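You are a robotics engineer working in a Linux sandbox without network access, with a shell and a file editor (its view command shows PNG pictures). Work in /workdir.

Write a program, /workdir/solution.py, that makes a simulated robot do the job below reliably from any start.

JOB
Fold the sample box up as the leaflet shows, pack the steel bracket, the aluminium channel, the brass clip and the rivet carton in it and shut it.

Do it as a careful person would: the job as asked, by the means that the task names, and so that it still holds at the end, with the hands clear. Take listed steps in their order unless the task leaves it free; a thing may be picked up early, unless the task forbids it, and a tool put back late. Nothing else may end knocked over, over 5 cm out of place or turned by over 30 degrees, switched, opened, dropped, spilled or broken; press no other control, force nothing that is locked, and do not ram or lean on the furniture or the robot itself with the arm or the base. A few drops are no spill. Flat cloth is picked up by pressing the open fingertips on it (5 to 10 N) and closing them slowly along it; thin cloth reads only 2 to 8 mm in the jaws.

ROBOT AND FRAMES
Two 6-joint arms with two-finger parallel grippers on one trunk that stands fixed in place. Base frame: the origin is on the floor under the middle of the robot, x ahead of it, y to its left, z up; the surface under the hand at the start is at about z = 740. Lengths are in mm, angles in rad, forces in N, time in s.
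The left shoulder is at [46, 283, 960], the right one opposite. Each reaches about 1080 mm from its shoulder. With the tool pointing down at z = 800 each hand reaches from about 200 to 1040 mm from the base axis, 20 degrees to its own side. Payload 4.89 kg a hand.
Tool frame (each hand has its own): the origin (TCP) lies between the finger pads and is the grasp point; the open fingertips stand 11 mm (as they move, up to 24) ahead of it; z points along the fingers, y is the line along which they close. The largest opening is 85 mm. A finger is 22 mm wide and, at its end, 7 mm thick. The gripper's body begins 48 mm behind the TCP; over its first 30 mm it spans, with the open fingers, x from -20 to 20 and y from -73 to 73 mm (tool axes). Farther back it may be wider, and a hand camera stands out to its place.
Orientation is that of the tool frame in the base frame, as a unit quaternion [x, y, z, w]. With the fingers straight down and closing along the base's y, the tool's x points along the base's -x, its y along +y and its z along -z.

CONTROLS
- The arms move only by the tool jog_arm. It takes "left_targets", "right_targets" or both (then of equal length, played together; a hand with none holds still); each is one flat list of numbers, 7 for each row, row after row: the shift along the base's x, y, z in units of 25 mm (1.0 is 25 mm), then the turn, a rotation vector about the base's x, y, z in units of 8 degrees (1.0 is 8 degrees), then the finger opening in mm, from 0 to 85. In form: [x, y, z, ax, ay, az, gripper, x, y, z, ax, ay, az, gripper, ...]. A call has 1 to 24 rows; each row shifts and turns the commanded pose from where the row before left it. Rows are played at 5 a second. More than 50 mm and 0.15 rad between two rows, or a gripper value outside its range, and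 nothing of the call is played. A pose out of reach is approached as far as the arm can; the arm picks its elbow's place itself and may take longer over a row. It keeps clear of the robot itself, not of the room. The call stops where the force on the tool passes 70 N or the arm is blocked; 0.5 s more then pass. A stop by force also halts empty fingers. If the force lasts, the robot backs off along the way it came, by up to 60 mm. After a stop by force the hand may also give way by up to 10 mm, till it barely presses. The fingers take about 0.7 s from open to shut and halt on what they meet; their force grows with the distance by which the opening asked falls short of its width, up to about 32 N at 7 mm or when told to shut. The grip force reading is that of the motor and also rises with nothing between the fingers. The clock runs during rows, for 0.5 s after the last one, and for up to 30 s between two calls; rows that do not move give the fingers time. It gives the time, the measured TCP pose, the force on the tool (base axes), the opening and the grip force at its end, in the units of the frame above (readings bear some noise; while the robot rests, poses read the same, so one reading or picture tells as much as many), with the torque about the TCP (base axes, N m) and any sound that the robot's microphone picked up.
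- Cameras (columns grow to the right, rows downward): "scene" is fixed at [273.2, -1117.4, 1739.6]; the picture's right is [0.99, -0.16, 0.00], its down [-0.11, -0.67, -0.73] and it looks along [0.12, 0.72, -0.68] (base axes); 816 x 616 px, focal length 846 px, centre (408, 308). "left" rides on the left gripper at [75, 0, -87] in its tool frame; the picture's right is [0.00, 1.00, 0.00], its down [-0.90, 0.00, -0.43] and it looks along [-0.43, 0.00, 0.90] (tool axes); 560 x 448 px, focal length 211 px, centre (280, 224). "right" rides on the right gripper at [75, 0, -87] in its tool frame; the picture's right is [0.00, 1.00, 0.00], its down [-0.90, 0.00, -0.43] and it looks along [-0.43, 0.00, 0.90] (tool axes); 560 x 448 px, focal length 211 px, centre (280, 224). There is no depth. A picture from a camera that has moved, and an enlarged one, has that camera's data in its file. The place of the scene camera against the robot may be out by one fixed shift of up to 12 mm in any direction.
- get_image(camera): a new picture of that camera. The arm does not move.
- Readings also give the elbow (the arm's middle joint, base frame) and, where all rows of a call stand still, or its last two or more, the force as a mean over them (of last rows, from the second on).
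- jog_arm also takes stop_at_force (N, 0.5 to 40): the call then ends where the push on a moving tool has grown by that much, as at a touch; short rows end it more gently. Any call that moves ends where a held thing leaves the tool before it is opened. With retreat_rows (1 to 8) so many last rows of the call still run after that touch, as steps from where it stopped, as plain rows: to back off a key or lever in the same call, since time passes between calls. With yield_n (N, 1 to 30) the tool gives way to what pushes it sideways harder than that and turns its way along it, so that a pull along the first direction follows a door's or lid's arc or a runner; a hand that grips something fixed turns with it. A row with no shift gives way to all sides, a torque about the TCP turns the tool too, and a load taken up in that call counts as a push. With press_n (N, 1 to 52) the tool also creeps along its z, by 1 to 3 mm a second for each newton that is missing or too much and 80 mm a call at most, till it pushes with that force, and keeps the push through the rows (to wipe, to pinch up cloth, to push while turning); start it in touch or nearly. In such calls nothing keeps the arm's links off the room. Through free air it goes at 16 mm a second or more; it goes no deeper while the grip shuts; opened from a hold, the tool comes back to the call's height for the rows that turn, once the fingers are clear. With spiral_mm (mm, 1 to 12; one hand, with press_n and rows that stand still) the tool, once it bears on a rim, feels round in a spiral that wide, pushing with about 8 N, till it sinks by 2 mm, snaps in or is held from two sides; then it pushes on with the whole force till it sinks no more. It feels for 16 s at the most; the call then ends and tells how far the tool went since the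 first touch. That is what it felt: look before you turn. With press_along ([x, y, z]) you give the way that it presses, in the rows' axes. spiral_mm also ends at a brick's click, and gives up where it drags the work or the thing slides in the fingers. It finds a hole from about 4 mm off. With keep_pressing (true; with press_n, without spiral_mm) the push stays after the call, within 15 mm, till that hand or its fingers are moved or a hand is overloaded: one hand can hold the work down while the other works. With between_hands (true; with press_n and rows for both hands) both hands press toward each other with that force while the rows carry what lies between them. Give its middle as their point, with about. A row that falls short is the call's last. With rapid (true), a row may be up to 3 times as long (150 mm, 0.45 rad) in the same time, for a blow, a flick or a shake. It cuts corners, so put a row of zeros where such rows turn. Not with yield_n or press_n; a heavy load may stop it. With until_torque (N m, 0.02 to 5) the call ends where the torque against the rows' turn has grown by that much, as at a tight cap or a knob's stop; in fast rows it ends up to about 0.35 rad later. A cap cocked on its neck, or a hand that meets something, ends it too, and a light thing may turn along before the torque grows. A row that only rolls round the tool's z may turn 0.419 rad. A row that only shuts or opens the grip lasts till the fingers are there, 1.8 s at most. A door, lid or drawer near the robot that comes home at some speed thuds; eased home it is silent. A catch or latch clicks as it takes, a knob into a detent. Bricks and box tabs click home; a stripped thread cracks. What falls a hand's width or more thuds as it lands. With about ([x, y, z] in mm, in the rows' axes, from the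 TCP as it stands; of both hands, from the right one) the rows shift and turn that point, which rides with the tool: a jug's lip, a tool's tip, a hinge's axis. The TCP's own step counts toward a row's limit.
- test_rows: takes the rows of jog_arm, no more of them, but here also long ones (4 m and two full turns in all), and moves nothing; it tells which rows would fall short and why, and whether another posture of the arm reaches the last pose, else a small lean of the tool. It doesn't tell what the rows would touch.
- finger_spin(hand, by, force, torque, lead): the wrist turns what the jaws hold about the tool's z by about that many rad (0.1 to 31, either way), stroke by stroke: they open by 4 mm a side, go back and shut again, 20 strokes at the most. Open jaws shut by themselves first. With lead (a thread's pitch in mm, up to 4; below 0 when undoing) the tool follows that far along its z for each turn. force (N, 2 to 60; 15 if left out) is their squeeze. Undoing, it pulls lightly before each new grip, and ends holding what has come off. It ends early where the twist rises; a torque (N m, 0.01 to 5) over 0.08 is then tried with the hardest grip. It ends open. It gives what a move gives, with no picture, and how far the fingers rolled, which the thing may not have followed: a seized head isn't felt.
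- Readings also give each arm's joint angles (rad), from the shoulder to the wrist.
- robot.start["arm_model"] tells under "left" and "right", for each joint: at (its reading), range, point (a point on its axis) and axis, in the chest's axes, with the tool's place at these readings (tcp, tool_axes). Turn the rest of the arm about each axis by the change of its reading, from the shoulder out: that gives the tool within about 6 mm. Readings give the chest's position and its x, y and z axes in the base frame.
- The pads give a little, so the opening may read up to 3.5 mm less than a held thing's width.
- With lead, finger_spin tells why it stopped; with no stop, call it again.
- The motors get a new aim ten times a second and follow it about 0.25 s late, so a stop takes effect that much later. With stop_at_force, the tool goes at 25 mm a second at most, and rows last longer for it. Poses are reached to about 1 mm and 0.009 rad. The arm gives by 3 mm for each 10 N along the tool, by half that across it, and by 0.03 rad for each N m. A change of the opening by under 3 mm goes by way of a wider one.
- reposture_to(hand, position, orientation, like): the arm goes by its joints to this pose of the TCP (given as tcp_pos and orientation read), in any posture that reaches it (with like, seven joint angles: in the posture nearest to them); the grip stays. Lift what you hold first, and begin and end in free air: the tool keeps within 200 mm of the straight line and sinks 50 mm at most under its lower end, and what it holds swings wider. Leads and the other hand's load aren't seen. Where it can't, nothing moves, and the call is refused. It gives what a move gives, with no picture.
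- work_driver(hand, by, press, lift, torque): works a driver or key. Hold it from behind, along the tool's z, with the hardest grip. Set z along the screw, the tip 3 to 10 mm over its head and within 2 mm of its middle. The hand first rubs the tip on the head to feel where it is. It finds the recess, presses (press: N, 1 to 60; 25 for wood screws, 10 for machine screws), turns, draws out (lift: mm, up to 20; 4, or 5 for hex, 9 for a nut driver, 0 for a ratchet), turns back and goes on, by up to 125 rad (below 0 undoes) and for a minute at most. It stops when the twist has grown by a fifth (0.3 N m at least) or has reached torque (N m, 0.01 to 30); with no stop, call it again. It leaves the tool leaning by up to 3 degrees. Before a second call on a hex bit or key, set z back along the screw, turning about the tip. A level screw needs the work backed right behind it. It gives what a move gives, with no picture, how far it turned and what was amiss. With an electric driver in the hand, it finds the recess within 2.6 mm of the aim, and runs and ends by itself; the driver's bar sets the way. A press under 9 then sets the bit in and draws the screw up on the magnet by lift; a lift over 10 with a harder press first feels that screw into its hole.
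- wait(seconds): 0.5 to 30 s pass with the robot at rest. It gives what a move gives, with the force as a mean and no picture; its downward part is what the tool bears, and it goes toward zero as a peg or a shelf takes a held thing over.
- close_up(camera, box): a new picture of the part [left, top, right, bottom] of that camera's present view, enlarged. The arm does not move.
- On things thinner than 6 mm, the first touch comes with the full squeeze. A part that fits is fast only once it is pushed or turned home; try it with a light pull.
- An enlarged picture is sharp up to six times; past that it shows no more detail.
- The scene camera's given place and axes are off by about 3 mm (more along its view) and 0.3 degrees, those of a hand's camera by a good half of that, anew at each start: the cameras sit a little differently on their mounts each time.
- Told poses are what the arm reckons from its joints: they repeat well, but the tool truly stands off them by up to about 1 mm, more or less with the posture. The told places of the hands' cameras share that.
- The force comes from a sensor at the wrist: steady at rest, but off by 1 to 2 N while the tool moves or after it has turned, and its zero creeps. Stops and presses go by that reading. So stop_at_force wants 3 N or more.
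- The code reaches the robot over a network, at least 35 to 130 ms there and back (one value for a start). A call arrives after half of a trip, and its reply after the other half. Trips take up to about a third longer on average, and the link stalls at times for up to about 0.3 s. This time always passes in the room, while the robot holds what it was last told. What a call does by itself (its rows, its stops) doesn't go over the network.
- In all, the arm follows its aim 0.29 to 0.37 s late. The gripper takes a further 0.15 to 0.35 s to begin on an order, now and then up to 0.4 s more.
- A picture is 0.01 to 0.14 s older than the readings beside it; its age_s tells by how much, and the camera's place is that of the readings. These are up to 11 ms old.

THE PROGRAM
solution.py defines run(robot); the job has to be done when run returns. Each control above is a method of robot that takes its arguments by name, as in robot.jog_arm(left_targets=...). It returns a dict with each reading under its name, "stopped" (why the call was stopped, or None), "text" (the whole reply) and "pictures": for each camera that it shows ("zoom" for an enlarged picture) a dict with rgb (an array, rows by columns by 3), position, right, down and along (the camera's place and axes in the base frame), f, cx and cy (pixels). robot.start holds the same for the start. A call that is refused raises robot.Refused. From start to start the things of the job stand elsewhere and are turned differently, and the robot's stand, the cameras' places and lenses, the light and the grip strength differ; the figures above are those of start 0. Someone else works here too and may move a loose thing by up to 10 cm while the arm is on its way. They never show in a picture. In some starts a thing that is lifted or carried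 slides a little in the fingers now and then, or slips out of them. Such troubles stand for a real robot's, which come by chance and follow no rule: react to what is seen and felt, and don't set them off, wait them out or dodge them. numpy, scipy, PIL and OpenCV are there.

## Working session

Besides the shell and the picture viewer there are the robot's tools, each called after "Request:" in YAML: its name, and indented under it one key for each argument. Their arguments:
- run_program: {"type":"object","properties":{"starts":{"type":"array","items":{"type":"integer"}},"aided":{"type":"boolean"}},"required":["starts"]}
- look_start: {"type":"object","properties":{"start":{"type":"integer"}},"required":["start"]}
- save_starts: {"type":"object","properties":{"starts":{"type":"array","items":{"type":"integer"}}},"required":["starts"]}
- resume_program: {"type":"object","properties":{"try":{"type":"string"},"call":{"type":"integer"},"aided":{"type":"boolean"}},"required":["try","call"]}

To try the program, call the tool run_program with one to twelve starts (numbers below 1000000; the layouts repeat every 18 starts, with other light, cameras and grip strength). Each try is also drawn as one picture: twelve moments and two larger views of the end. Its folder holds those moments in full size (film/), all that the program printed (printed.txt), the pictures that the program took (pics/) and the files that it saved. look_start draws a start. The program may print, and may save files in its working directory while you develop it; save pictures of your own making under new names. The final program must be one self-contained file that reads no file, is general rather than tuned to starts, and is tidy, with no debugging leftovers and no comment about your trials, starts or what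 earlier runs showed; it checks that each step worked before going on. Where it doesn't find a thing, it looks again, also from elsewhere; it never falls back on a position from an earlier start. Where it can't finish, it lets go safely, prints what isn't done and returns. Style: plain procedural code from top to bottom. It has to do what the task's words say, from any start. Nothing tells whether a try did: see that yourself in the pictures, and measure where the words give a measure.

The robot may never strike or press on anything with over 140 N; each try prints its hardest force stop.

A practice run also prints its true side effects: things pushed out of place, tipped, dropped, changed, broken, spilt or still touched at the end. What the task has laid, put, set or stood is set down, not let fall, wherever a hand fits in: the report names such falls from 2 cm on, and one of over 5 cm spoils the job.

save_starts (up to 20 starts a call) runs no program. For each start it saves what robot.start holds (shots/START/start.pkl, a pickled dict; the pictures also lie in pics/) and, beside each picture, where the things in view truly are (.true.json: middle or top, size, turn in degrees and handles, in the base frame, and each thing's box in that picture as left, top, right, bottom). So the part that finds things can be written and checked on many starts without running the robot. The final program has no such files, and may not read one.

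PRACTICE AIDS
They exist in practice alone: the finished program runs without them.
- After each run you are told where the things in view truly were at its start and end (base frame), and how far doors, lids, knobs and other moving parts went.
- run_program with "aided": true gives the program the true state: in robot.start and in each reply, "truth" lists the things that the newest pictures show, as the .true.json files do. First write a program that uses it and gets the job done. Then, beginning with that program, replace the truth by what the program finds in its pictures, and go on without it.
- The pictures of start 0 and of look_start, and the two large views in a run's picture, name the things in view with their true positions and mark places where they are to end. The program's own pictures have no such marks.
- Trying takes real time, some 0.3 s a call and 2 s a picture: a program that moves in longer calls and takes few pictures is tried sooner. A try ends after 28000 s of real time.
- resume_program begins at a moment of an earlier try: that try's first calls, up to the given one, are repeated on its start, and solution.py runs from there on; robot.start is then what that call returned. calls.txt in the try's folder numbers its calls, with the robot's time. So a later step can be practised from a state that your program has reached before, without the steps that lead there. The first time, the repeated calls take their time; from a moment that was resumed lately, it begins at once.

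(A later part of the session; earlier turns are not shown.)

Request:
run_program:
  starts: [181,182,185,188,189,192,193,195,196]

```text
start 181: the program ran to its end; ended at 804 s after 398 calls; force stops 0; side effects: none; picture: runs/073_start181/film.png
truly, at the start (base frame, mm): sample box middle [351.0, -284.0, 741.0], turned 174.0 degrees; steel bracket middle [305.0, -54.0, 749.0], turned -7.0 degrees; sample box inside top [351.0, -286.0, 743.0], turned 174.0 degrees; aluminium channel middle [389.0, 143.0, 749.0], turned 31.0 degrees; brass clip middle [547.0, 145.0, 749.0], turned -164.0 degrees; rivet carton middle [320.0, 29.0, 749.0], turned -79.0 degrees; box leaflet middle [668.0, -340.0, 873.0], turned -82.0 degrees; sample box left side middle [456.0, -295.0, 741.0], turned to 0.0 degrees (shut 90.0, open 0.0); sample box inner wall middle [368.0, -120.0, 741.0], turned to 0.0 degrees (shut 90.0, open 0.0); sample box left back ear middle [444.0, -405.0, 741.0], turned to 0.0 degrees (shut 90.0, open 0.0); sample box left front ear middle [468.0, -184.0, 741.0], turned to -0.0 degrees (shut 90.0, open 0.0); sample box wall top middle [366.0, -147.0, 741.0], turned to -0.0 degrees (shut 90.0, open 0.0); sample box front wall middle [363.0, -174.0, 741.0], turned to -0.0 degrees (shut 90.0, open 0.0); sample box left lid wing middle [423.0, -513.0, 741.0], turned to 0.0 degrees (shut 90.0, open 0.0)
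truly, at the end (base frame, mm): sample box inside top [414.0, -285.0, 743.0], turned -168.0 degrees; sample box wall top middle [397.0, -201.0, 789.0], turned to 91.0 degrees (shut 90.0, open 0.0); sample box lid flap middle [399.0, -209.0, 770.0], turned to 86.9 degrees (shut 90.0, open 0.0); sample box front wall middle [396.0, -198.0, 766.0], turned to 89.4 degrees (shut 90.0, open 0.0); sample box inner wall middle [398.0, -205.0, 766.0], turned to 88.2 degrees (shut 90.0, open 0.0); sample box lid middle [415.0, -290.0, 789.0], turned to 92.7 degrees (shut 90.0, open 0.0); sample box left side middle [493.0, -267.0, 766.0], turned to 91.1 degrees (shut 90.0, open 0.0); sample box back wall middle [432.0, -369.0, 766.0], turned to 87.4 degrees (shut 90.0, open 0.0); sample box right lid wing middle [341.0, -302.0, 771.0], turned to 94.3 degrees (shut 90.0, open 0.0); box leaflet middle [668.0, -340.0, 873.0], turned -82.0 degrees; sample box right side middle [335.0, -299.0, 766.0], turned to 91.6 degrees (shut 90.0, open 0.0)
truly, parts that move: sample box left side turns from 90 (shut) to 0 (open) degrees: 0 at the start, 0 to 157.7 on the way, 91.1 at the end; sample box inner wall turns from 90 (shut) to 0 (open) degrees: 0 at the start, 0 to 110.8 on the way, 88.2 at the end; sample box left back ear turns from 90 (shut) to 0 (open) degrees: 0 at the start, -68.4 to 171.3 on the way, 89.5 at the end; sample box left front ear turns from 90 (shut) to 0 (open) degrees: -0 at the start, -68.4 to 167.3 on the way, 89.6 at the end; sample box wall top turns from 90 (shut) to 0 (open) degrees: -0 at the start, -0 to 98.4 on the way, 91 at the end; sample box front wall turns from 90 (shut) to 0 (open) degrees: -0 at the start, -0 to 90.6 on the way, 89.4 at the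 end; sample box left lid wing turns from 90 (shut) to 0 (open) degrees: 0 at the start, 0 to 168.4 on the way, 94.2 at the end; sample box back wall turns from 90 (shut) to 0 (open) degrees: -0 at the start, -0.1 to 90.7 on the way, 87.4 at the end
The box is folded, packed and shut.

start 182: the program ran to its end; ended at 780 s after 381 calls; force stops 0; side effects: none; picture: runs/073_start182/film.png
truly, at the start (base frame, mm): sample box middle [388.0, -233.0, 741.0], turned -163.0 degrees; steel bracket middle [427.0, 33.0, 749.0], turned 150.0 degrees; sample box inside top [389.0, -235.0, 743.0], turned -163.0 degrees; aluminium channel middle [402.0, 171.0, 749.0], turned -152.0 degrees; brass clip middle [503.0, 170.0, 749.0], turned 44.0 degrees; rivet carton middle [296.0, 48.0, 749.0], turned -14.0 degrees; box leaflet middle [701.0, -221.0, 873.0], turned -74.0 degrees; sample box left back ear middle [521.0, -308.0, 741.0], turned to 0.0 degrees (shut 90.0, open 0.0); sample box left lid wing middle [543.0, -416.0, 741.0], turned to 0.0 degrees (shut 90.0, open 0.0); sample box left side middle [490.0, -203.0, 741.0], turned to 0.0 degrees (shut 90.0, open 0.0); sample box back wall middle [420.0, -339.0, 741.0], turned to -0.0 degrees (shut 90.0, open 0.0); sample box lid middle [451.0, -440.0, 741.0], turned to 0.0 degrees (shut 90.0, open 0.0); sample box lid flap middle [480.0, -537.0, 741.0], turned to 0.0 degrees (shut 90.0, open 0.0); sample box left front ear middle [457.0, -95.0, 741.0], turned to -0.0 degrees (shut 90.0, open 0.0); sample box right lid wing middle [360.0, -471.0, 741.0], turned to 0.0 degrees (shut 90.0, open 0.0); sample box right back ear middle [319.0, -369.0, 741.0], turned to 0.0 degrees (shut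 90.0, open 0.0)
truly, at the end (base frame, mm): sample box inside top [475.0, -241.0, 743.0], turned -178.0 degrees; sample box wall top middle [471.0, -156.0, 789.0], turned to 93.0 degrees (shut 90.0, open 0.0); sample box lid flap middle [472.0, -164.0, 770.0], turned to 87.0 degrees (shut 90.0, open 0.0); sample box front wall middle [471.0, -153.0, 766.0], turned to 89.4 degrees (shut 90.0, open 0.0); sample box inner wall middle [471.0, -160.0, 765.0], turned to 86.2 degrees (shut 90.0, open 0.0); sample box lid middle [475.0, -246.0, 789.0], turned to 92.6 degrees (shut 90.0, open 0.0); sample box left lid wing middle [550.0, -240.0, 771.0], turned to 94.9 degrees (shut 90.0, open 0.0); sample box left side middle [556.0, -236.0, 766.0], turned to 91.1 degrees (shut 90.0, open 0.0); box leaflet middle [701.0, -221.0, 873.0], turned -74.0 degrees; sample box right lid wing middle [400.0, -246.0, 771.0], turned to 94.9 degrees (shut 90.0, open 0.0); sample box back wall middle [479.0, -327.0, 766.0], turned to 87.5 degrees (shut 90.0, open 0.0); sample box right side middle [394.0, -243.0, 766.0], turned to 90.8 degrees (shut 90.0, open 0.0)
truly, parts that move: sample box left back ear turns from 90 (shut) to 0 (open) degrees: 0 at the start, -68.6 to 171.3 on the way, 91.3 at the end; sample box left lid wing turns from 90 (shut) to 0 (open) degrees: 0 at the start, 0 to 168.8 on the way, 94.9 at the end; sample box left side turns from 90 (shut) to 0 (open) degrees: 0 at the start, 0 to 157.7 on the way, 91.1 at the end; sample box back wall turns from 90 (shut) to 0 (open) degrees: -0 at the start, -0.2 to 90.8 on the way, 87.5 at the end; sample box lid turns from 90 (shut) to 0 (open) degrees: 0 at the start, -0.3 to 92.6 on the way, 92.6 at the end; sample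 box lid flap turns from 90 (shut) to 0 (open) degrees: 0 at the start, 0 to 113.6 on the way, 87 at the end; sample box left front ear turns from 90 (shut) to 0 (open) degrees: -0 at the start, -68.7 to 167.5 on the way, 89.6 at the end; sample box right lid wing turns from 90 (shut) to 0 (open) degrees: 0 at the start, -0.1 to 169.3 on the way, 94.9 at the end
The box is folded, packed and shut.

start 185: the program ran to its end; ended at 658 s after 333 calls; force stops 0; side effects: none; picture: runs/073_start185/film.png
truly, at the start (base frame, mm): sample box middle [511.0, -214.0, 741.0], turned 174.0 degrees; steel bracket middle [479.0, 193.0, 749.0], turned 113.0 degrees; sample box inside top [511.0, -216.0, 743.0], turned 174.0 degrees; aluminium channel middle [618.0, 146.0, 749.0], turned -40.0 degrees; brass clip middle [485.0, 53.0, 749.0], turned 32.0 degrees; rivet carton middle [619.0, 14.0, 749.0], turned -84.0 degrees; sample box back wall middle [500.0, -324.0, 741.0], turned to -0.0 degrees (shut 90.0, open 0.0); sample box left back ear middle [605.0, -334.0, 741.0], turned to 0.0 degrees (shut 90.0, open 0.0); sample box lid middle [490.0, -429.0, 741.0], turned to 0.0 degrees (shut 90.0, open 0.0); sample box left lid wing middle [584.0, -442.0, 741.0], turned to 0.0 degrees (shut 90.0, open 0.0); sample box left side middle [616.0, -224.0, 741.0], turned to 0.0 degrees (shut 90.0, open 0.0); sample box right back ear middle [395.0, -313.0, 741.0], turned to 0.0 degrees (shut 90.0, open 0.0); box leaflet middle [811.0, -303.0, 873.0], turned -104.0 degrees; sample box right lid wing middle [394.0, -423.0, 741.0], turned to 0.0 degrees (shut 90.0, open 0.0); sample box right side middle [406.0, -204.0, 741.0], turned to 0.0 degrees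 (shut 90.0, open 0.0); sample box lid flap middle [480.0, -530.0, 741.0], turned to 0.0 degrees (shut 90.0, open 0.0)
truly, at the end (base frame, mm): sample box inside top [502.0, -180.0, 743.0], turned 176.0 degrees; sample box wall top middle [508.0, -95.0, 789.0], turned to 91.9 degrees (shut 90.0, open 0.0); sample box lid flap middle [507.0, -104.0, 771.0], turned to 87.2 degrees (shut 90.0, open 0.0); sample box front wall middle [508.0, -92.0, 766.0], turned to 89.4 degrees (shut 90.0, open 0.0); sample box inner wall middle [507.0, -99.0, 766.0], turned to 87.2 degrees (shut 90.0, open 0.0); sample box lid middle [502.0, -186.0, 790.0], turned to 92.4 degrees (shut 90.0, open 0.0); sample box left lid wing middle [578.0, -187.0, 771.0], turned to 94.2 degrees (shut 90.0, open 0.0); sample box left side middle [584.0, -184.0, 766.0], turned to 90.7 degrees (shut 90.0, open 0.0); sample box back wall middle [497.0, -266.0, 766.0], turned to 87.4 degrees (shut 90.0, open 0.0); sample box right lid wing middle [427.0, -178.0, 771.0], turned to 94.6 degrees (shut 90.0, open 0.0); sample box right side middle [422.0, -174.0, 766.0], turned to 91.6 degrees (shut 90.0, open 0.0); box leaflet middle [811.0, -303.0, 873.0], turned -104.0 degrees
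truly, parts that move: sample box back wall turns from 90 (shut) to 0 (open) degrees: -0 at the start, -0.2 to 90.7 on the way, 87.4 at the end; sample box left back ear turns from 90 (shut) to 0 (open) degrees: 0 at the start, -68.3 to 171 on the way, 89.5 at the end; sample box lid turns from 90 (shut) to 0 (open) degrees: 0 at the start, -0.2 to 92.4 on the way, 92.4 at the end; sample box left lid wing turns from 90 (shut) to 0 (open) degrees: 0 at the start, 0 to 168.4 on the way, 94.2 at the end; sample box left side turns from 90 (shut) to 0 (open) degrees: 0 at the start, 0 to 157.6 on the way, 90.7 at the end; sample box right back ear turns from 90 (shut) to 0 (open) degrees: 0 at the start, -70.2 to 172 on the way, 89.5 at the end; sample box right lid wing turns from 90 (shut) to 0 (open) degrees: 0 at the start, 0 to 169.6 on the way, 94.6 at the end; sample box right side turns from 90 (shut) to 0 (open) degrees: 0 at the start, -0.1 to 158.2 on the way, 91.6 at the end
Setback while trying to pack the rivet carton: the rivet carton is not in the fingers
The box is folded, packed and shut.

start 188: the program ran to its end; ended at 628 s after 321 calls; force stops 0; side effects: none; picture: runs/073_start188/film.png
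truly, at the start (base frame, mm): sample box middle [442.0, -80.0, 741.0], turned 179.0 degrees; steel bracket middle [354.0, 162.0, 749.0], turned -57.0 degrees; sample box inside top [442.0, -82.0, 743.0], turned 179.0 degrees; aluminium channel middle [527.0, 266.0, 749.0], turned -173.0 degrees; brass clip middle [541.0, 198.0, 749.0], turned -150.0 degrees; rivet carton middle [327.0, 260.0, 749.0], turned -30.0 degrees; sample box left side middle [548.0, -83.0, 741.0], turned to 0.0 degrees (shut 90.0, open 0.0); sample box left back ear middle [545.0, -193.0, 741.0], turned to 0.0 degrees (shut 90.0, open 0.0); box leaflet middle [745.0, -234.0, 873.0], turned -105.0 degrees; sample box left front ear middle [550.0, 30.0, 741.0], turned to -0.0 degrees (shut 90.0, open 0.0); sample box back wall middle [439.0, -191.0, 741.0], turned to -0.0 degrees (shut 90.0, open 0.0); sample box front wall middle [445.0, 30.0, 741.0], turned to -0.0 degrees (shut 90.0, open 0.0); sample box wall top middle [445.0, 58.0, 741.0], turned to -0.0 degrees (shut 90.0, open 0.0); sample box inner wall middle [446.0, 85.0, 741.0], turned to 0.0 degrees (shut 90.0, open 0.0); sample box left lid wing middle [532.0, -302.0, 741.0], turned to 0.0 degrees (shut 90.0, open 0.0); sample box right side middle [336.0, -78.0, 741.0], turned to 0.0 degrees (shut 90.0, open 0.0)
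truly, at the end (base frame, mm): sample box inside top [452.0, -42.0, 743.0], turned 174.0 degrees; sample box wall top middle [460.0, 42.0, 789.0], turned to 92.3 degrees (shut 90.0, open 0.0); sample box lid flap middle [459.0, 34.0, 771.0], turned to 87.2 degrees (shut 90.0, open 0.0); sample box front wall middle [460.0, 46.0, 766.0], turned to 89.4 degrees (shut 90.0, open 0.0); sample box inner wall middle [460.0, 39.0, 766.0], turned to 86.8 degrees (shut 90.0, open 0.0); sample box lid middle [451.0, -48.0, 790.0], turned to 92.4 degrees (shut 90.0, open 0.0); sample box left lid wing middle [526.0, -52.0, 771.0], turned to 94.7 degrees (shut 90.0, open 0.0); sample box left side middle [532.0, -49.0, 766.0], turned to 91.3 degrees (shut 90.0, open 0.0); sample box back wall middle [443.0, -128.0, 766.0], turned to 87.4 degrees (shut 90.0, open 0.0); sample box right lid wing middle [376.0, -37.0, 771.0], turned to 94.5 degrees (shut 90.0, open 0.0); sample box right side middle [371.0, -33.0, 766.0], turned to 91.5 degrees (shut 90.0, open 0.0); box leaflet middle [745.0, -234.0, 873.0], turned -105.0 degrees
truly, parts that move: sample box left side turns from 90 (shut) to 0 (open) degrees: 0 at the start, 0 to 157.7 on the way, 91.3 at the end; sample box left back ear turns from 90 (shut) to 0 (open) degrees: 0 at the start, -68.4 to 170.3 on the way, 89.8 at the end; sample box left front ear turns from 90 (shut) to 0 (open) degrees: -0 at the start, -68.5 to 169.1 on the way, 89.6 at the end; sample box back wall turns from 90 (shut) to 0 (open) degrees: -0 at the start, -0.2 to 90.7 on the way, 87.4 at the end; sample box front wall turns from 90 (shut) to 0 (open) degrees: -0 at the start, -0.1 to 90.5 on the way, 89.4 at the end; sample box wall top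 turns from 90 (shut) to 0 (open) degrees: -0 at the start, -0 to 97.8 on the way, 92.3 at the end; sample box inner wall turns from 90 (shut) to 0 (open) degrees: 0 at the start, 0 to 111.5 on the way, 86.8 at the end; sample box left lid wing turns from 90 (shut) to 0 (open) degrees: 0 at the start, 0 to 169.2 on the way, 94.7 at the end
The box is folded, packed and shut.

start 189: the program ran to its end; ended at 652 s after 334 calls; force stops 0; side effects: none; picture: runs/073_start189/film.png
truly, at the start (base frame, mm): sample box middle [430.0, -210.0, 741.0], turned -147.0 degrees; steel bracket middle [578.0, 30.0, 749.0], turned -106.0 degrees; sample box inside top [431.0, -211.0, 743.0], turned -147.0 degrees; aluminium channel middle [353.0, 173.0, 749.0], turned -65.0 degrees; brass clip middle [506.0, 150.0, 749.0], turned 36.0 degrees; rivet carton middle [411.0, 84.0, 749.0], turned 171.0 degrees; sample box left lid wing middle [630.0, -342.0, 741.0], turned to 0.0 degrees (shut 90.0, open 0.0); sample box lid middle [548.0, -391.0, 741.0], turned to 0.0 degrees (shut 90.0, open 0.0); sample box left back ear middle [579.0, -245.0, 741.0], turned to 0.0 degrees (shut 90.0, open 0.0); sample box back wall middle [491.0, -303.0, 741.0], turned to -0.0 degrees (shut 90.0, open 0.0); sample box lid flap middle [603.0, -476.0, 741.0], turned to 0.0 degrees (shut 90.0, open 0.0); sample box right lid wing middle [470.0, -446.0, 741.0], turned to 0.0 degrees (shut 90.0, open 0.0); sample box right back ear middle [402.0, -360.0, 741.0], turned to 0.0 degrees (shut 90.0, open 0.0); sample box left side middle [519.0, -152.0, 741.0], turned to 0.0 degrees (shut 90.0, open 0.0); box leaflet middle [775.0, -130.0, 873.0], turned -94.0 degrees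; sample box right side middle [342.0, -268.0, 741.0], turned to 0.0 degrees (shut 90.0, open 0.0)
truly, at the end (base frame, mm): sample box inside top [482.0, -223.0, 743.0], turned -174.0 degrees; sample box wall top middle [473.0, -139.0, 789.0], turned to 92.3 degrees (shut 90.0, open 0.0); sample box lid flap middle [474.0, -147.0, 770.0], turned to 86.9 degrees (shut 90.0, open 0.0); sample box front wall middle [473.0, -135.0, 766.0], turned to 89.4 degrees (shut 90.0, open 0.0); sample box inner wall middle [474.0, -143.0, 766.0], turned to 86.9 degrees (shut 90.0, open 0.0); sample box lid middle [483.0, -229.0, 789.0], turned to 92.7 degrees (shut 90.0, open 0.0); sample box left lid wing middle [558.0, -218.0, 771.0], turned to 94.6 degrees (shut 90.0, open 0.0); sample box left side middle [563.0, -213.0, 766.0], turned to 91.0 degrees (shut 90.0, open 0.0); sample box back wall middle [492.0, -309.0, 766.0], turned to 87.4 degrees (shut 90.0, open 0.0); sample box right lid wing middle [408.0, -234.0, 771.0], turned to 94.7 degrees (shut 90.0, open 0.0); sample box right side middle [402.0, -231.0, 766.0], turned to 90.7 degrees (shut 90.0, open 0.0); box leaflet middle [775.0, -130.0, 873.0], turned -94.0 degrees
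truly, parts that move: sample box left lid wing turns from 90 (shut) to 0 (open) degrees: 0 at the start, 0 to 168.8 on the way, 94.6 at the end; sample box lid turns from 90 (shut) to 0 (open) degrees: 0 at the start, -0.3 to 92.7 on the way, 92.7 at the end; sample box left back ear turns from 90 (shut) to 0 (open) degrees: 0 at the start, -68.4 to 170.8 on the way, 89.5 at the end; sample box back wall turns from 90 (shut) to 0 (open) degrees: -0 at the start, -0.2 to 90.7 on the way, 87.4 at the end; sample box lid flap turns from 90 (shut) to 0 (open) degrees: 0 at the start, 0 to 109.8 on the way, 86.9 at the end; sample box right lid wing turns from 90 (shut) to 0 (open) degrees: 0 at the start, 0 to 169.4 on the way, 94.7 at the end; sample box right back ear turns from 90 (shut) to 0 (open) degrees: 0 at the start, -70.8 to 171.4 on the way, 89.5 at the end; sample box left side turns from 90 (shut) to 0 (open) degrees: 0 at the start, 0 to 157.6 on the way, 91 at the end
The box is folded, packed and shut.

start 192: the program ran to its end; ended at 716 s after 359 calls; force stops 0; side effects: none; picture: runs/073_start192/film.png
truly, at the start (base frame, mm): sample box middle [496.0, -86.0, 741.0], turned 153.0 degrees; steel bracket middle [710.0, 73.0, 749.0], turned 49.0 degrees; sample box inside top [495.0, -87.0, 743.0], turned 153.0 degrees; aluminium channel middle [491.0, 165.0, 749.0], turned -107.0 degrees; brass clip middle [621.0, 127.0, 749.0], turned 37.0 degrees; rivet carton middle [395.0, 229.0, 749.0], turned -101.0 degrees; box leaflet middle [785.0, -222.0, 873.0], turned -94.0 degrees; sample box left back ear middle [541.0, -232.0, 741.0], turned to 0.0 degrees (shut 90.0, open 0.0); sample box left side middle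 [590.0, -133.0, 741.0], turned to 0.0 degrees (shut 90.0, open 0.0); sample box left lid wing middle [483.0, -325.0, 741.0], turned to 0.0 degrees (shut 90.0, open 0.0); sample box inner wall middle [570.0, 62.0, 741.0], turned to 0.0 degrees (shut 90.0, open 0.0); sample box left front ear middle [641.0, -32.0, 741.0], turned to -0.0 degrees (shut 90.0, open 0.0); sample box back wall middle [446.0, -185.0, 741.0], turned to -0.0 degrees (shut 90.0, open 0.0); sample box right front ear middle [452.0, 62.0, 741.0], turned to -0.0 degrees (shut 90.0, open 0.0); sample box wall top middle [558.0, 38.0, 741.0], turned to -0.0 degrees (shut 90.0, open 0.0); sample box front wall middle [545.0, 13.0, 741.0], turned to -0.0 degrees (shut 90.0, open 0.0)
truly, at the end (base frame, mm): sample box inside top [508.0, -82.0, 743.0], turned 174.0 degrees; sample box wall top middle [517.0, 2.0, 789.0], turned to 92.4 degrees (shut 90.0, open 0.0); sample box lid flap middle [516.0, -6.0, 770.0], turned to 87.3 degrees (shut 90.0, open 0.0); sample box front wall middle [518.0, 6.0, 766.0], turned to 89.4 degrees (shut 90.0, open 0.0); sample box inner wall middle [517.0, -2.0, 766.0], turned to 86.8 degrees (shut 90.0, open 0.0); sample box lid middle [508.0, -88.0, 790.0], turned to 92.3 degrees (shut 90.0, open 0.0); sample box left lid wing middle [583.0, -93.0, 771.0], turned to 93.9 degrees (shut 90.0, open 0.0); sample box left side middle [589.0, -89.0, 766.0], turned to 90.8 degrees (shut 90.0, open 0.0); sample box back wall middle [499.0, -168.0, 766.0], turned to 87.5 degrees (shut 90.0, open 0.0); sample box right lid wing middle [433.0, -76.0, 771.0], turned to 94.7 degrees (shut 90.0, open 0.0); sample box right side middle [428.0, -72.0, 766.0], turned to 91.6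 degrees (shut 90.0, open 0.0); box leaflet middle [785.0, -222.0, 873.0], turned -94.0 degrees
truly, parts that move: sample box left back ear turns from 90 (shut) to 0 (open) degrees: 0 at the start, -68 to 171.1 on the way, 91.6 at the end; sample box left side turns from 90 (shut) to 0 (open) degrees: 0 at the start, 0 to 157.5 on the way, 90.8 at the end; sample box left lid wing turns from 90 (shut) to 0 (open) degrees: 0 at the start, 0 to 166.9 on the way, 93.9 at the end; sample box inner wall turns from 90 (shut) to 0 (open) degrees: 0 at the start, 0 to 111.3 on the way, 86.8 at the end; sample box left front ear turns from 90 (shut) to 0 (open) degrees: -0 at the start, -68.1 to 167.4 on the way, 89.6 at the end; sample box back wall turns from 90 (shut) to 0 (open) degrees: -0 at the start, -0.3 to 90.8 on the way, 87.5 at the end; sample box right front ear turns from 90 (shut) to 0 (open) degrees: -0 at the start, -72 to 166.9 on the way, 89.6 at the end; sample box wall top turns from 90 (shut) to 0 (open) degrees: -0 at the start, -0 to 97.9 on the way, 92.4 at the end
The box is folded, packed and shut.

start 193: the program ran to its end; ended at 655 s after 333 calls; force stops 0; side effects: none; picture: runs/073_start193/film.png
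truly, at the start (base frame, mm): sample box middle [434.0, -122.0, 741.0], turned -178.0 degrees; steel bracket middle [321.0, 127.0, 749.0], turned 119.0 degrees; sample box inside top [434.0, -123.0, 743.0], turned -178.0 degrees; aluminium channel middle [243.0, -61.0, 749.0], turned -163.0 degrees; brass clip middle [246.0, 258.0, 749.0], turned -22.0 degrees; rivet carton middle [448.0, 151.0, 749.0], turned -168.0 degrees; sample box left back ear middle [542.0, -229.0, 741.0], turned to 0.0 degrees (shut 90.0, open 0.0); sample box left side middle [539.0, -119.0, 741.0], turned to 0.0 degrees (shut 90.0, open 0.0); box leaflet middle [745.0, -90.0, 873.0], turned -93.0 degrees; sample box back wall middle [437.0, -232.0, 741.0], turned to -0.0 degrees (shut 90.0, open 0.0); sample box left lid wing middle [536.0, -338.0, 741.0], turned to 0.0 degrees (shut 90.0, open 0.0); sample box lid middle [440.0, -338.0, 741.0], turned to 0.0 degrees (shut 90.0, open 0.0); sample box left front ear middle [536.0, -6.0, 741.0], turned to -0.0 degrees (shut 90.0, open 0.0); sample box front wall middle [431.0, -11.0, 741.0], turned to -0.0 degrees (shut 90.0, open 0.0); sample box right back ear middle [332.0, -235.0, 741.0], turned to 0.0 degrees (shut 90.0, open 0.0); sample box right side middle [328.0, -125.0, 741.0], turned to 0.0 degrees (shut 90.0, open 0.0)
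truly, at the end (base frame, mm): sample box inside top [477.0, -140.0, 743.0], turned 179.0 degrees; sample box wall top middle [479.0, -55.0, 789.0], turned to 93.1 degrees (shut 90.0, open 0.0); sample box lid flap middle [479.0, -63.0, 770.0], turned to 87.4 degrees (shut 90.0, open 0.0); sample box front wall middle [479.0, -52.0, 766.0], turned to 89.4 degrees (shut 90.0, open 0.0); sample box inner wall middle [479.0, -59.0, 765.0], turned to 86.0 degrees (shut 90.0, open 0.0); sample box lid middle [477.0, -146.0, 790.0], turned to 92.2 degrees (shut 90.0, open 0.0); sample box left lid wing middle [553.0, -144.0, 771.0], turned to 94.7 degrees (shut 90.0, open 0.0); sample box left side middle [558.0, -140.0, 766.0], turned to 91.1 degrees (shut 90.0, open 0.0); sample box back wall middle [476.0, -226.0, 766.0], turned to 87.6 degrees (shut 90.0, open 0.0); sample box right lid wing middle [402.0, -141.0, 771.0], turned to 94.8 degrees (shut 90.0, open 0.0); sample box right side middle [397.0, -137.0, 766.0], turned to 91.6 degrees (shut 90.0, open 0.0); box leaflet middle [745.0, -90.0, 873.0], turned -93.0 degrees
truly, parts that move: sample box left back ear turns from 90 (shut) to 0 (open) degrees: 0 at the start, -67.7 to 169.7 on the way, 93.8 at the end; sample box left side turns from 90 (shut) to 0 (open) degrees: 0 at the start, 0 to 157.5 on the way, 91.1 at the end; sample box back wall turns from 90 (shut) to 0 (open) degrees: -0 at the start, -0.2 to 90.7 on the way, 87.6 at the end; sample box left lid wing turns from 90 (shut) to 0 (open) degrees: 0 at the start, 0 to 169.1 on the way, 94.7 at the end; sample box lid turns from 90 (shut) to 0 (open) degrees: 0 at the start, -0.2 to 92.2 on the way, 92.2 at the end; sample box left front ear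 turns from 90 (shut) to 0 (open) degrees: -0 at the start, -67.7 to 169.1 on the way, 89.6 at the end; sample box front wall turns from 90 (shut) to 0 (open) degrees: -0 at the start, -0.1 to 90.6 on the way, 89.4 at the end; sample box right back ear turns from 90 (shut) to 0 (open) degrees: 0 at the start, -71.7 to 172 on the way, 94.6 at the end
The box is folded, packed and shut.

start 195: the program ran to its end; ended at 732 s after 356 calls; force stops 0; side effects: none; picture: runs/073_start195/film.png
truly, at the start (base frame, mm): sample box middle [503.0, -185.0, 741.0], turned -164.0 degrees; steel bracket middle [425.0, 100.0, 749.0], turned 90.0 degrees; sample box inside top [503.0, -187.0, 743.0], turned -164.0 degrees; aluminium channel middle [413.0, 22.0, 749.0], turned -140.0 degrees; brass clip middle [574.0, 23.0, 749.0], turned 57.0 degrees; rivet carton middle [550.0, 116.0, 749.0], turned -169.0 degrees; sample box back wall middle [533.0, -292.0, 741.0], turned to -0.0 degrees (shut 90.0, open 0.0); sample box right back ear middle [431.0, -320.0, 741.0], turned to 0.0 degrees (shut 90.0, open 0.0); sample box right side middle [401.0, -214.0, 741.0], turned to 0.0 degrees (shut 90.0, open 0.0); sample box left back ear middle [634.0, -263.0, 741.0], turned to 0.0 degrees (shut 90.0, open 0.0); sample box left side middle [605.0, -157.0, 741.0], turned to 0.0 degrees (shut 90.0, open 0.0); sample box lid middle [561.0, -393.0, 741.0], turned to 0.0 degrees (shut 90.0, open 0.0); sample box front wall middle [473.0, -78.0, 741.0], turned to -0.0 degrees (shut 90.0, open 0.0); sample box right lid wing middle [470.0, -422.0, 741.0], turned to 0.0 degrees (shut 90.0, open 0.0); sample box right front ear middle [371.0, -105.0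, 741.0], turned to -0.0 degrees (shut 90.0, open 0.0); sample box left lid wing middle [654.0, -371.0, 741.0], turned to 0.0 degrees (shut 90.0, open 0.0)
truly, at the end (base frame, mm): sample box inside top [551.0, -183.0, 743.0], turned 180.0 degrees; sample box wall top middle [552.0, -98.0, 789.0], turned to 92.1 degrees (shut 90.0, open 0.0); sample box lid flap middle [552.0, -106.0, 770.0], turned to 87.3 degrees (shut 90.0, open 0.0); sample box front wall middle [552.0, -95.0, 766.0], turned to 89.4 degrees (shut 90.0, open 0.0); sample box inner wall middle [552.0, -102.0, 766.0], turned to 87.0 degrees (shut 90.0, open 0.0); sample box lid middle [551.0, -189.0, 789.0], turned to 92.4 degrees (shut 90.0, open 0.0); sample box left lid wing middle [627.0, -186.0, 771.0], turned to 94.5 degrees (shut 90.0, open 0.0); sample box left side middle [632.0, -182.0, 766.0], turned to 90.7 degrees (shut 90.0, open 0.0); sample box back wall middle [551.0, -269.0, 766.0], turned to 87.7 degrees (shut 90.0, open 0.0); sample box right lid wing middle [476.0, -185.0, 771.0], turned to 94.8 degrees (shut 90.0, open 0.0); sample box right side middle [470.0, -181.0, 766.0], turned to 91.4 degrees (shut 90.0, open 0.0); box leaflet middle [884.0, -150.0, 873.0], turned -103.0 degrees
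truly, parts that move: sample box back wall turns from 90 (shut) to 0 (open) degrees: -0 at the start, -0.2 to 90.8 on the way, 87.7 at the end; sample box right back ear turns from 90 (shut) to 0 (open) degrees: 0 at the start, -71.2 to 172 on the way, 93.6 at the end; sample box right side turns from 90 (shut) to 0 (open) degrees: 0 at the start, -0.1 to 158.5 on the way, 91.4 at the end; sample box left back ear turns from 90 (shut) to 0 (open) degrees: 0 at the start, -67.2 to 172 on the way, 93.1 at the end; sample box left side turns from 90 (shut) to 0 (open) degrees: 0 at the start, 0 to 157.3 on the way, 90.7 at the end; sample box lid turns from 90 (shut) to 0 (open) degrees: 0 at the start, -0.2 to 92.4 on the way, 92.4 at the end; sample box front wall turns from 90 (shut) to 0 (open) degrees: -0 at the start, -0 to 90.7 on the way, 89.4 at the end; sample box right lid wing turns from 90 (shut) to 0 (open) degrees: 0 at the start, 0 to 168.4 on the way, 94.8 at the end
The box is folded, packed and shut.

start 196: the program ran to its end; ended at 639 s after 320 calls; force stops 0; side effects: none; picture: runs/073_start196/film.png
truly, at the start (base frame, mm): sample box middle [422.0, -242.0, 741.0], turned 175.0 degrees; steel bracket middle [622.0, 4.0, 749.0], turned 86.0 degrees; sample box inside top [421.0, -243.0, 743.0], turned 175.0 degrees; aluminium channel middle [326.0, -14.0, 749.0], turned 44.0 degrees; brass clip middle [439.0, 41.0, 749.0], turned 139.0 degrees; rivet carton middle [498.0, 108.0, 749.0], turned 171.0 degrees; box leaflet middle [807.0, -206.0, 873.0], turned -90.0 degrees; sample box left back ear middle [517.0, -361.0, 741.0], turned to 0.0 degrees (shut 90.0, open 0.0); sample box left side middle [527.0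, -251.0, 741.0], turned to 0.0 degrees (shut 90.0, open 0.0); sample box left lid wing middle [497.0, -469.0, 741.0], turned to 0.0 degrees (shut 90.0, open 0.0); sample box back wall middle [412.0, -352.0, 741.0], turned to -0.0 degrees (shut 90.0, open 0.0); sample box left front ear middle [537.0, -139.0, 741.0], turned to -0.0 degrees (shut 90.0, open 0.0); sample box inner wall middle [436.0, -77.0, 741.0], turned to 0.0 degrees (shut 90.0, open 0.0); sample box lid middle [402.0, -457.0, 741.0], turned to 0.0 degrees (shut 90.0, open 0.0); sample box wall top middle [434.0, -104.0, 741.0], turned to -0.0 degrees (shut 90.0, open 0.0); sample box front wall middle [431.0, -131.0, 741.0], turned to -0.0 degrees (shut 90.0, open 0.0)
truly, at the end (base frame, mm): sample box inside top [472.0, -216.0, 743.0], turned -173.0 degrees; sample box wall top middle [462.0, -131.0, 789.0], turned to 91.0 degrees (shut 90.0, open 0.0); sample box lid flap middle [463.0, -139.0, 771.0], turned to 87.4 degrees (shut 90.0, open 0.0); sample box front wall middle [462.0, -128.0, 766.0], turned to 89.4 degrees (shut 90.0, open 0.0); sample box inner wall middle [463.0, -135.0, 766.0], turned to 88.1 degrees (shut 90.0, open 0.0); sample box lid middle [473.0, -221.0, 790.0], turned to 92.2 degrees (shut 90.0, open 0.0); sample box left side middle [553.0, -204.0, 766.0], turned to 90.4 degrees (shut 90.0, open 0.0); sample box back wall middle [483.0, -301.0, 766.0], turned to 87.5 degrees (shut 90.0, open 0.0); sample box right lid wing middle [398.0, -227.0, 771.0], turned to 94.3 degrees (shut 90.0, open 0.0); sample box right side middle [392.0, -224.0, 766.0], turned to 90.9 degrees (shut 90.0, open 0.0); box leaflet middle [807.0, -206.0, 873.0], turned -90.0 degrees
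truly, parts that move: sample box left back ear turns from 90 (shut) to 0 (open) degrees: 0 at the start, -67.5 to 171 on the way, 92 at the end; sample box left side turns from 90 (shut) to 0 (open) degrees: 0 at the start, 0 to 157.4 on the way, 90.4 at the end; sample box left lid wing turns from 90 (shut) to 0 (open) degrees: 0 at the start, 0 to 165.9 on the way, 93 at the end; sample box back wall turns from 90 (shut) to 0 (open) degrees: -0 at the start, -0.2 to 90.8 on the way, 87.5 at the end; sample box left front ear turns from 90 (shut) to 0 (open) degrees: -0 at the start, -67.5 to 166.6 on the way, 89.6 at the end; sample box inner wall turns from 90 (shut) to 0 (open) degrees: 0 at the start, 0 to 110.6 on the way, 88.1 at the end; sample box lid turns from 90 (shut) to 0 (open) degrees: 0 at the start, -2.2 to 92.2 on the way, 92.2 at the end; sample box wall top turns from 90 (shut) to 0 (open) degrees: -0 at the start, -0 to 98.1 on the way, 91 at the end
The box is folded, packed and shut.
```

```bash
cd /workdir && ls runs/073_start181/pics | grep png | tail -30; ls runs/073_start181/film; cat mont.py; cat runs/073_start185/printed.txt
```

```text
309_right.png
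318_left.png
319_right.png
321_left.png
322_right.png
339_left.png
340_right.png
342_left.png
343_right.png
355_left.png
356_right.png
358_left.png
360_left.png
370_left.png
373_left.png
375_left.png
385_left.png
387_left.png
389_left.png
392_left.png
403_left.png
405_left.png
408_left.png
418_left.png
420_left.png
422_left.png
423_right.png
440_left.png
448_left.png
449_right.png
00_0s.png
01_40s.png
02_70s.png
03_105s.png
04_134s.png
05_194s.png
06_249s.png
07_347s.png
08_430s.png
09_593s.png
10_700s.png
11_804s.png
import sys
from PIL import Image
out=sys.argv[1]; n=int(sys.argv[2]); sc=float(sys.argv[3]); fs=sys.argv[4:]
ims=[Image.open(f).convert('RGB') for f in fs]
w=max(i.width for i in ims);h=max(i.height for i in ims)
W=Image.new('RGB',(w*n,h*((len(ims)+n-1)//n)))
for i,m in enumerate(ims): W.paste(m,(w*(i%n),h*(i//n)))
W.resize((int(W.width*sc),int(W.height*sc)),Image.LANCZOS).save(out)
Setback while trying to pack the rivet carton: the rivet carton is not in the fingers
The box is folded, packed and shut.
```

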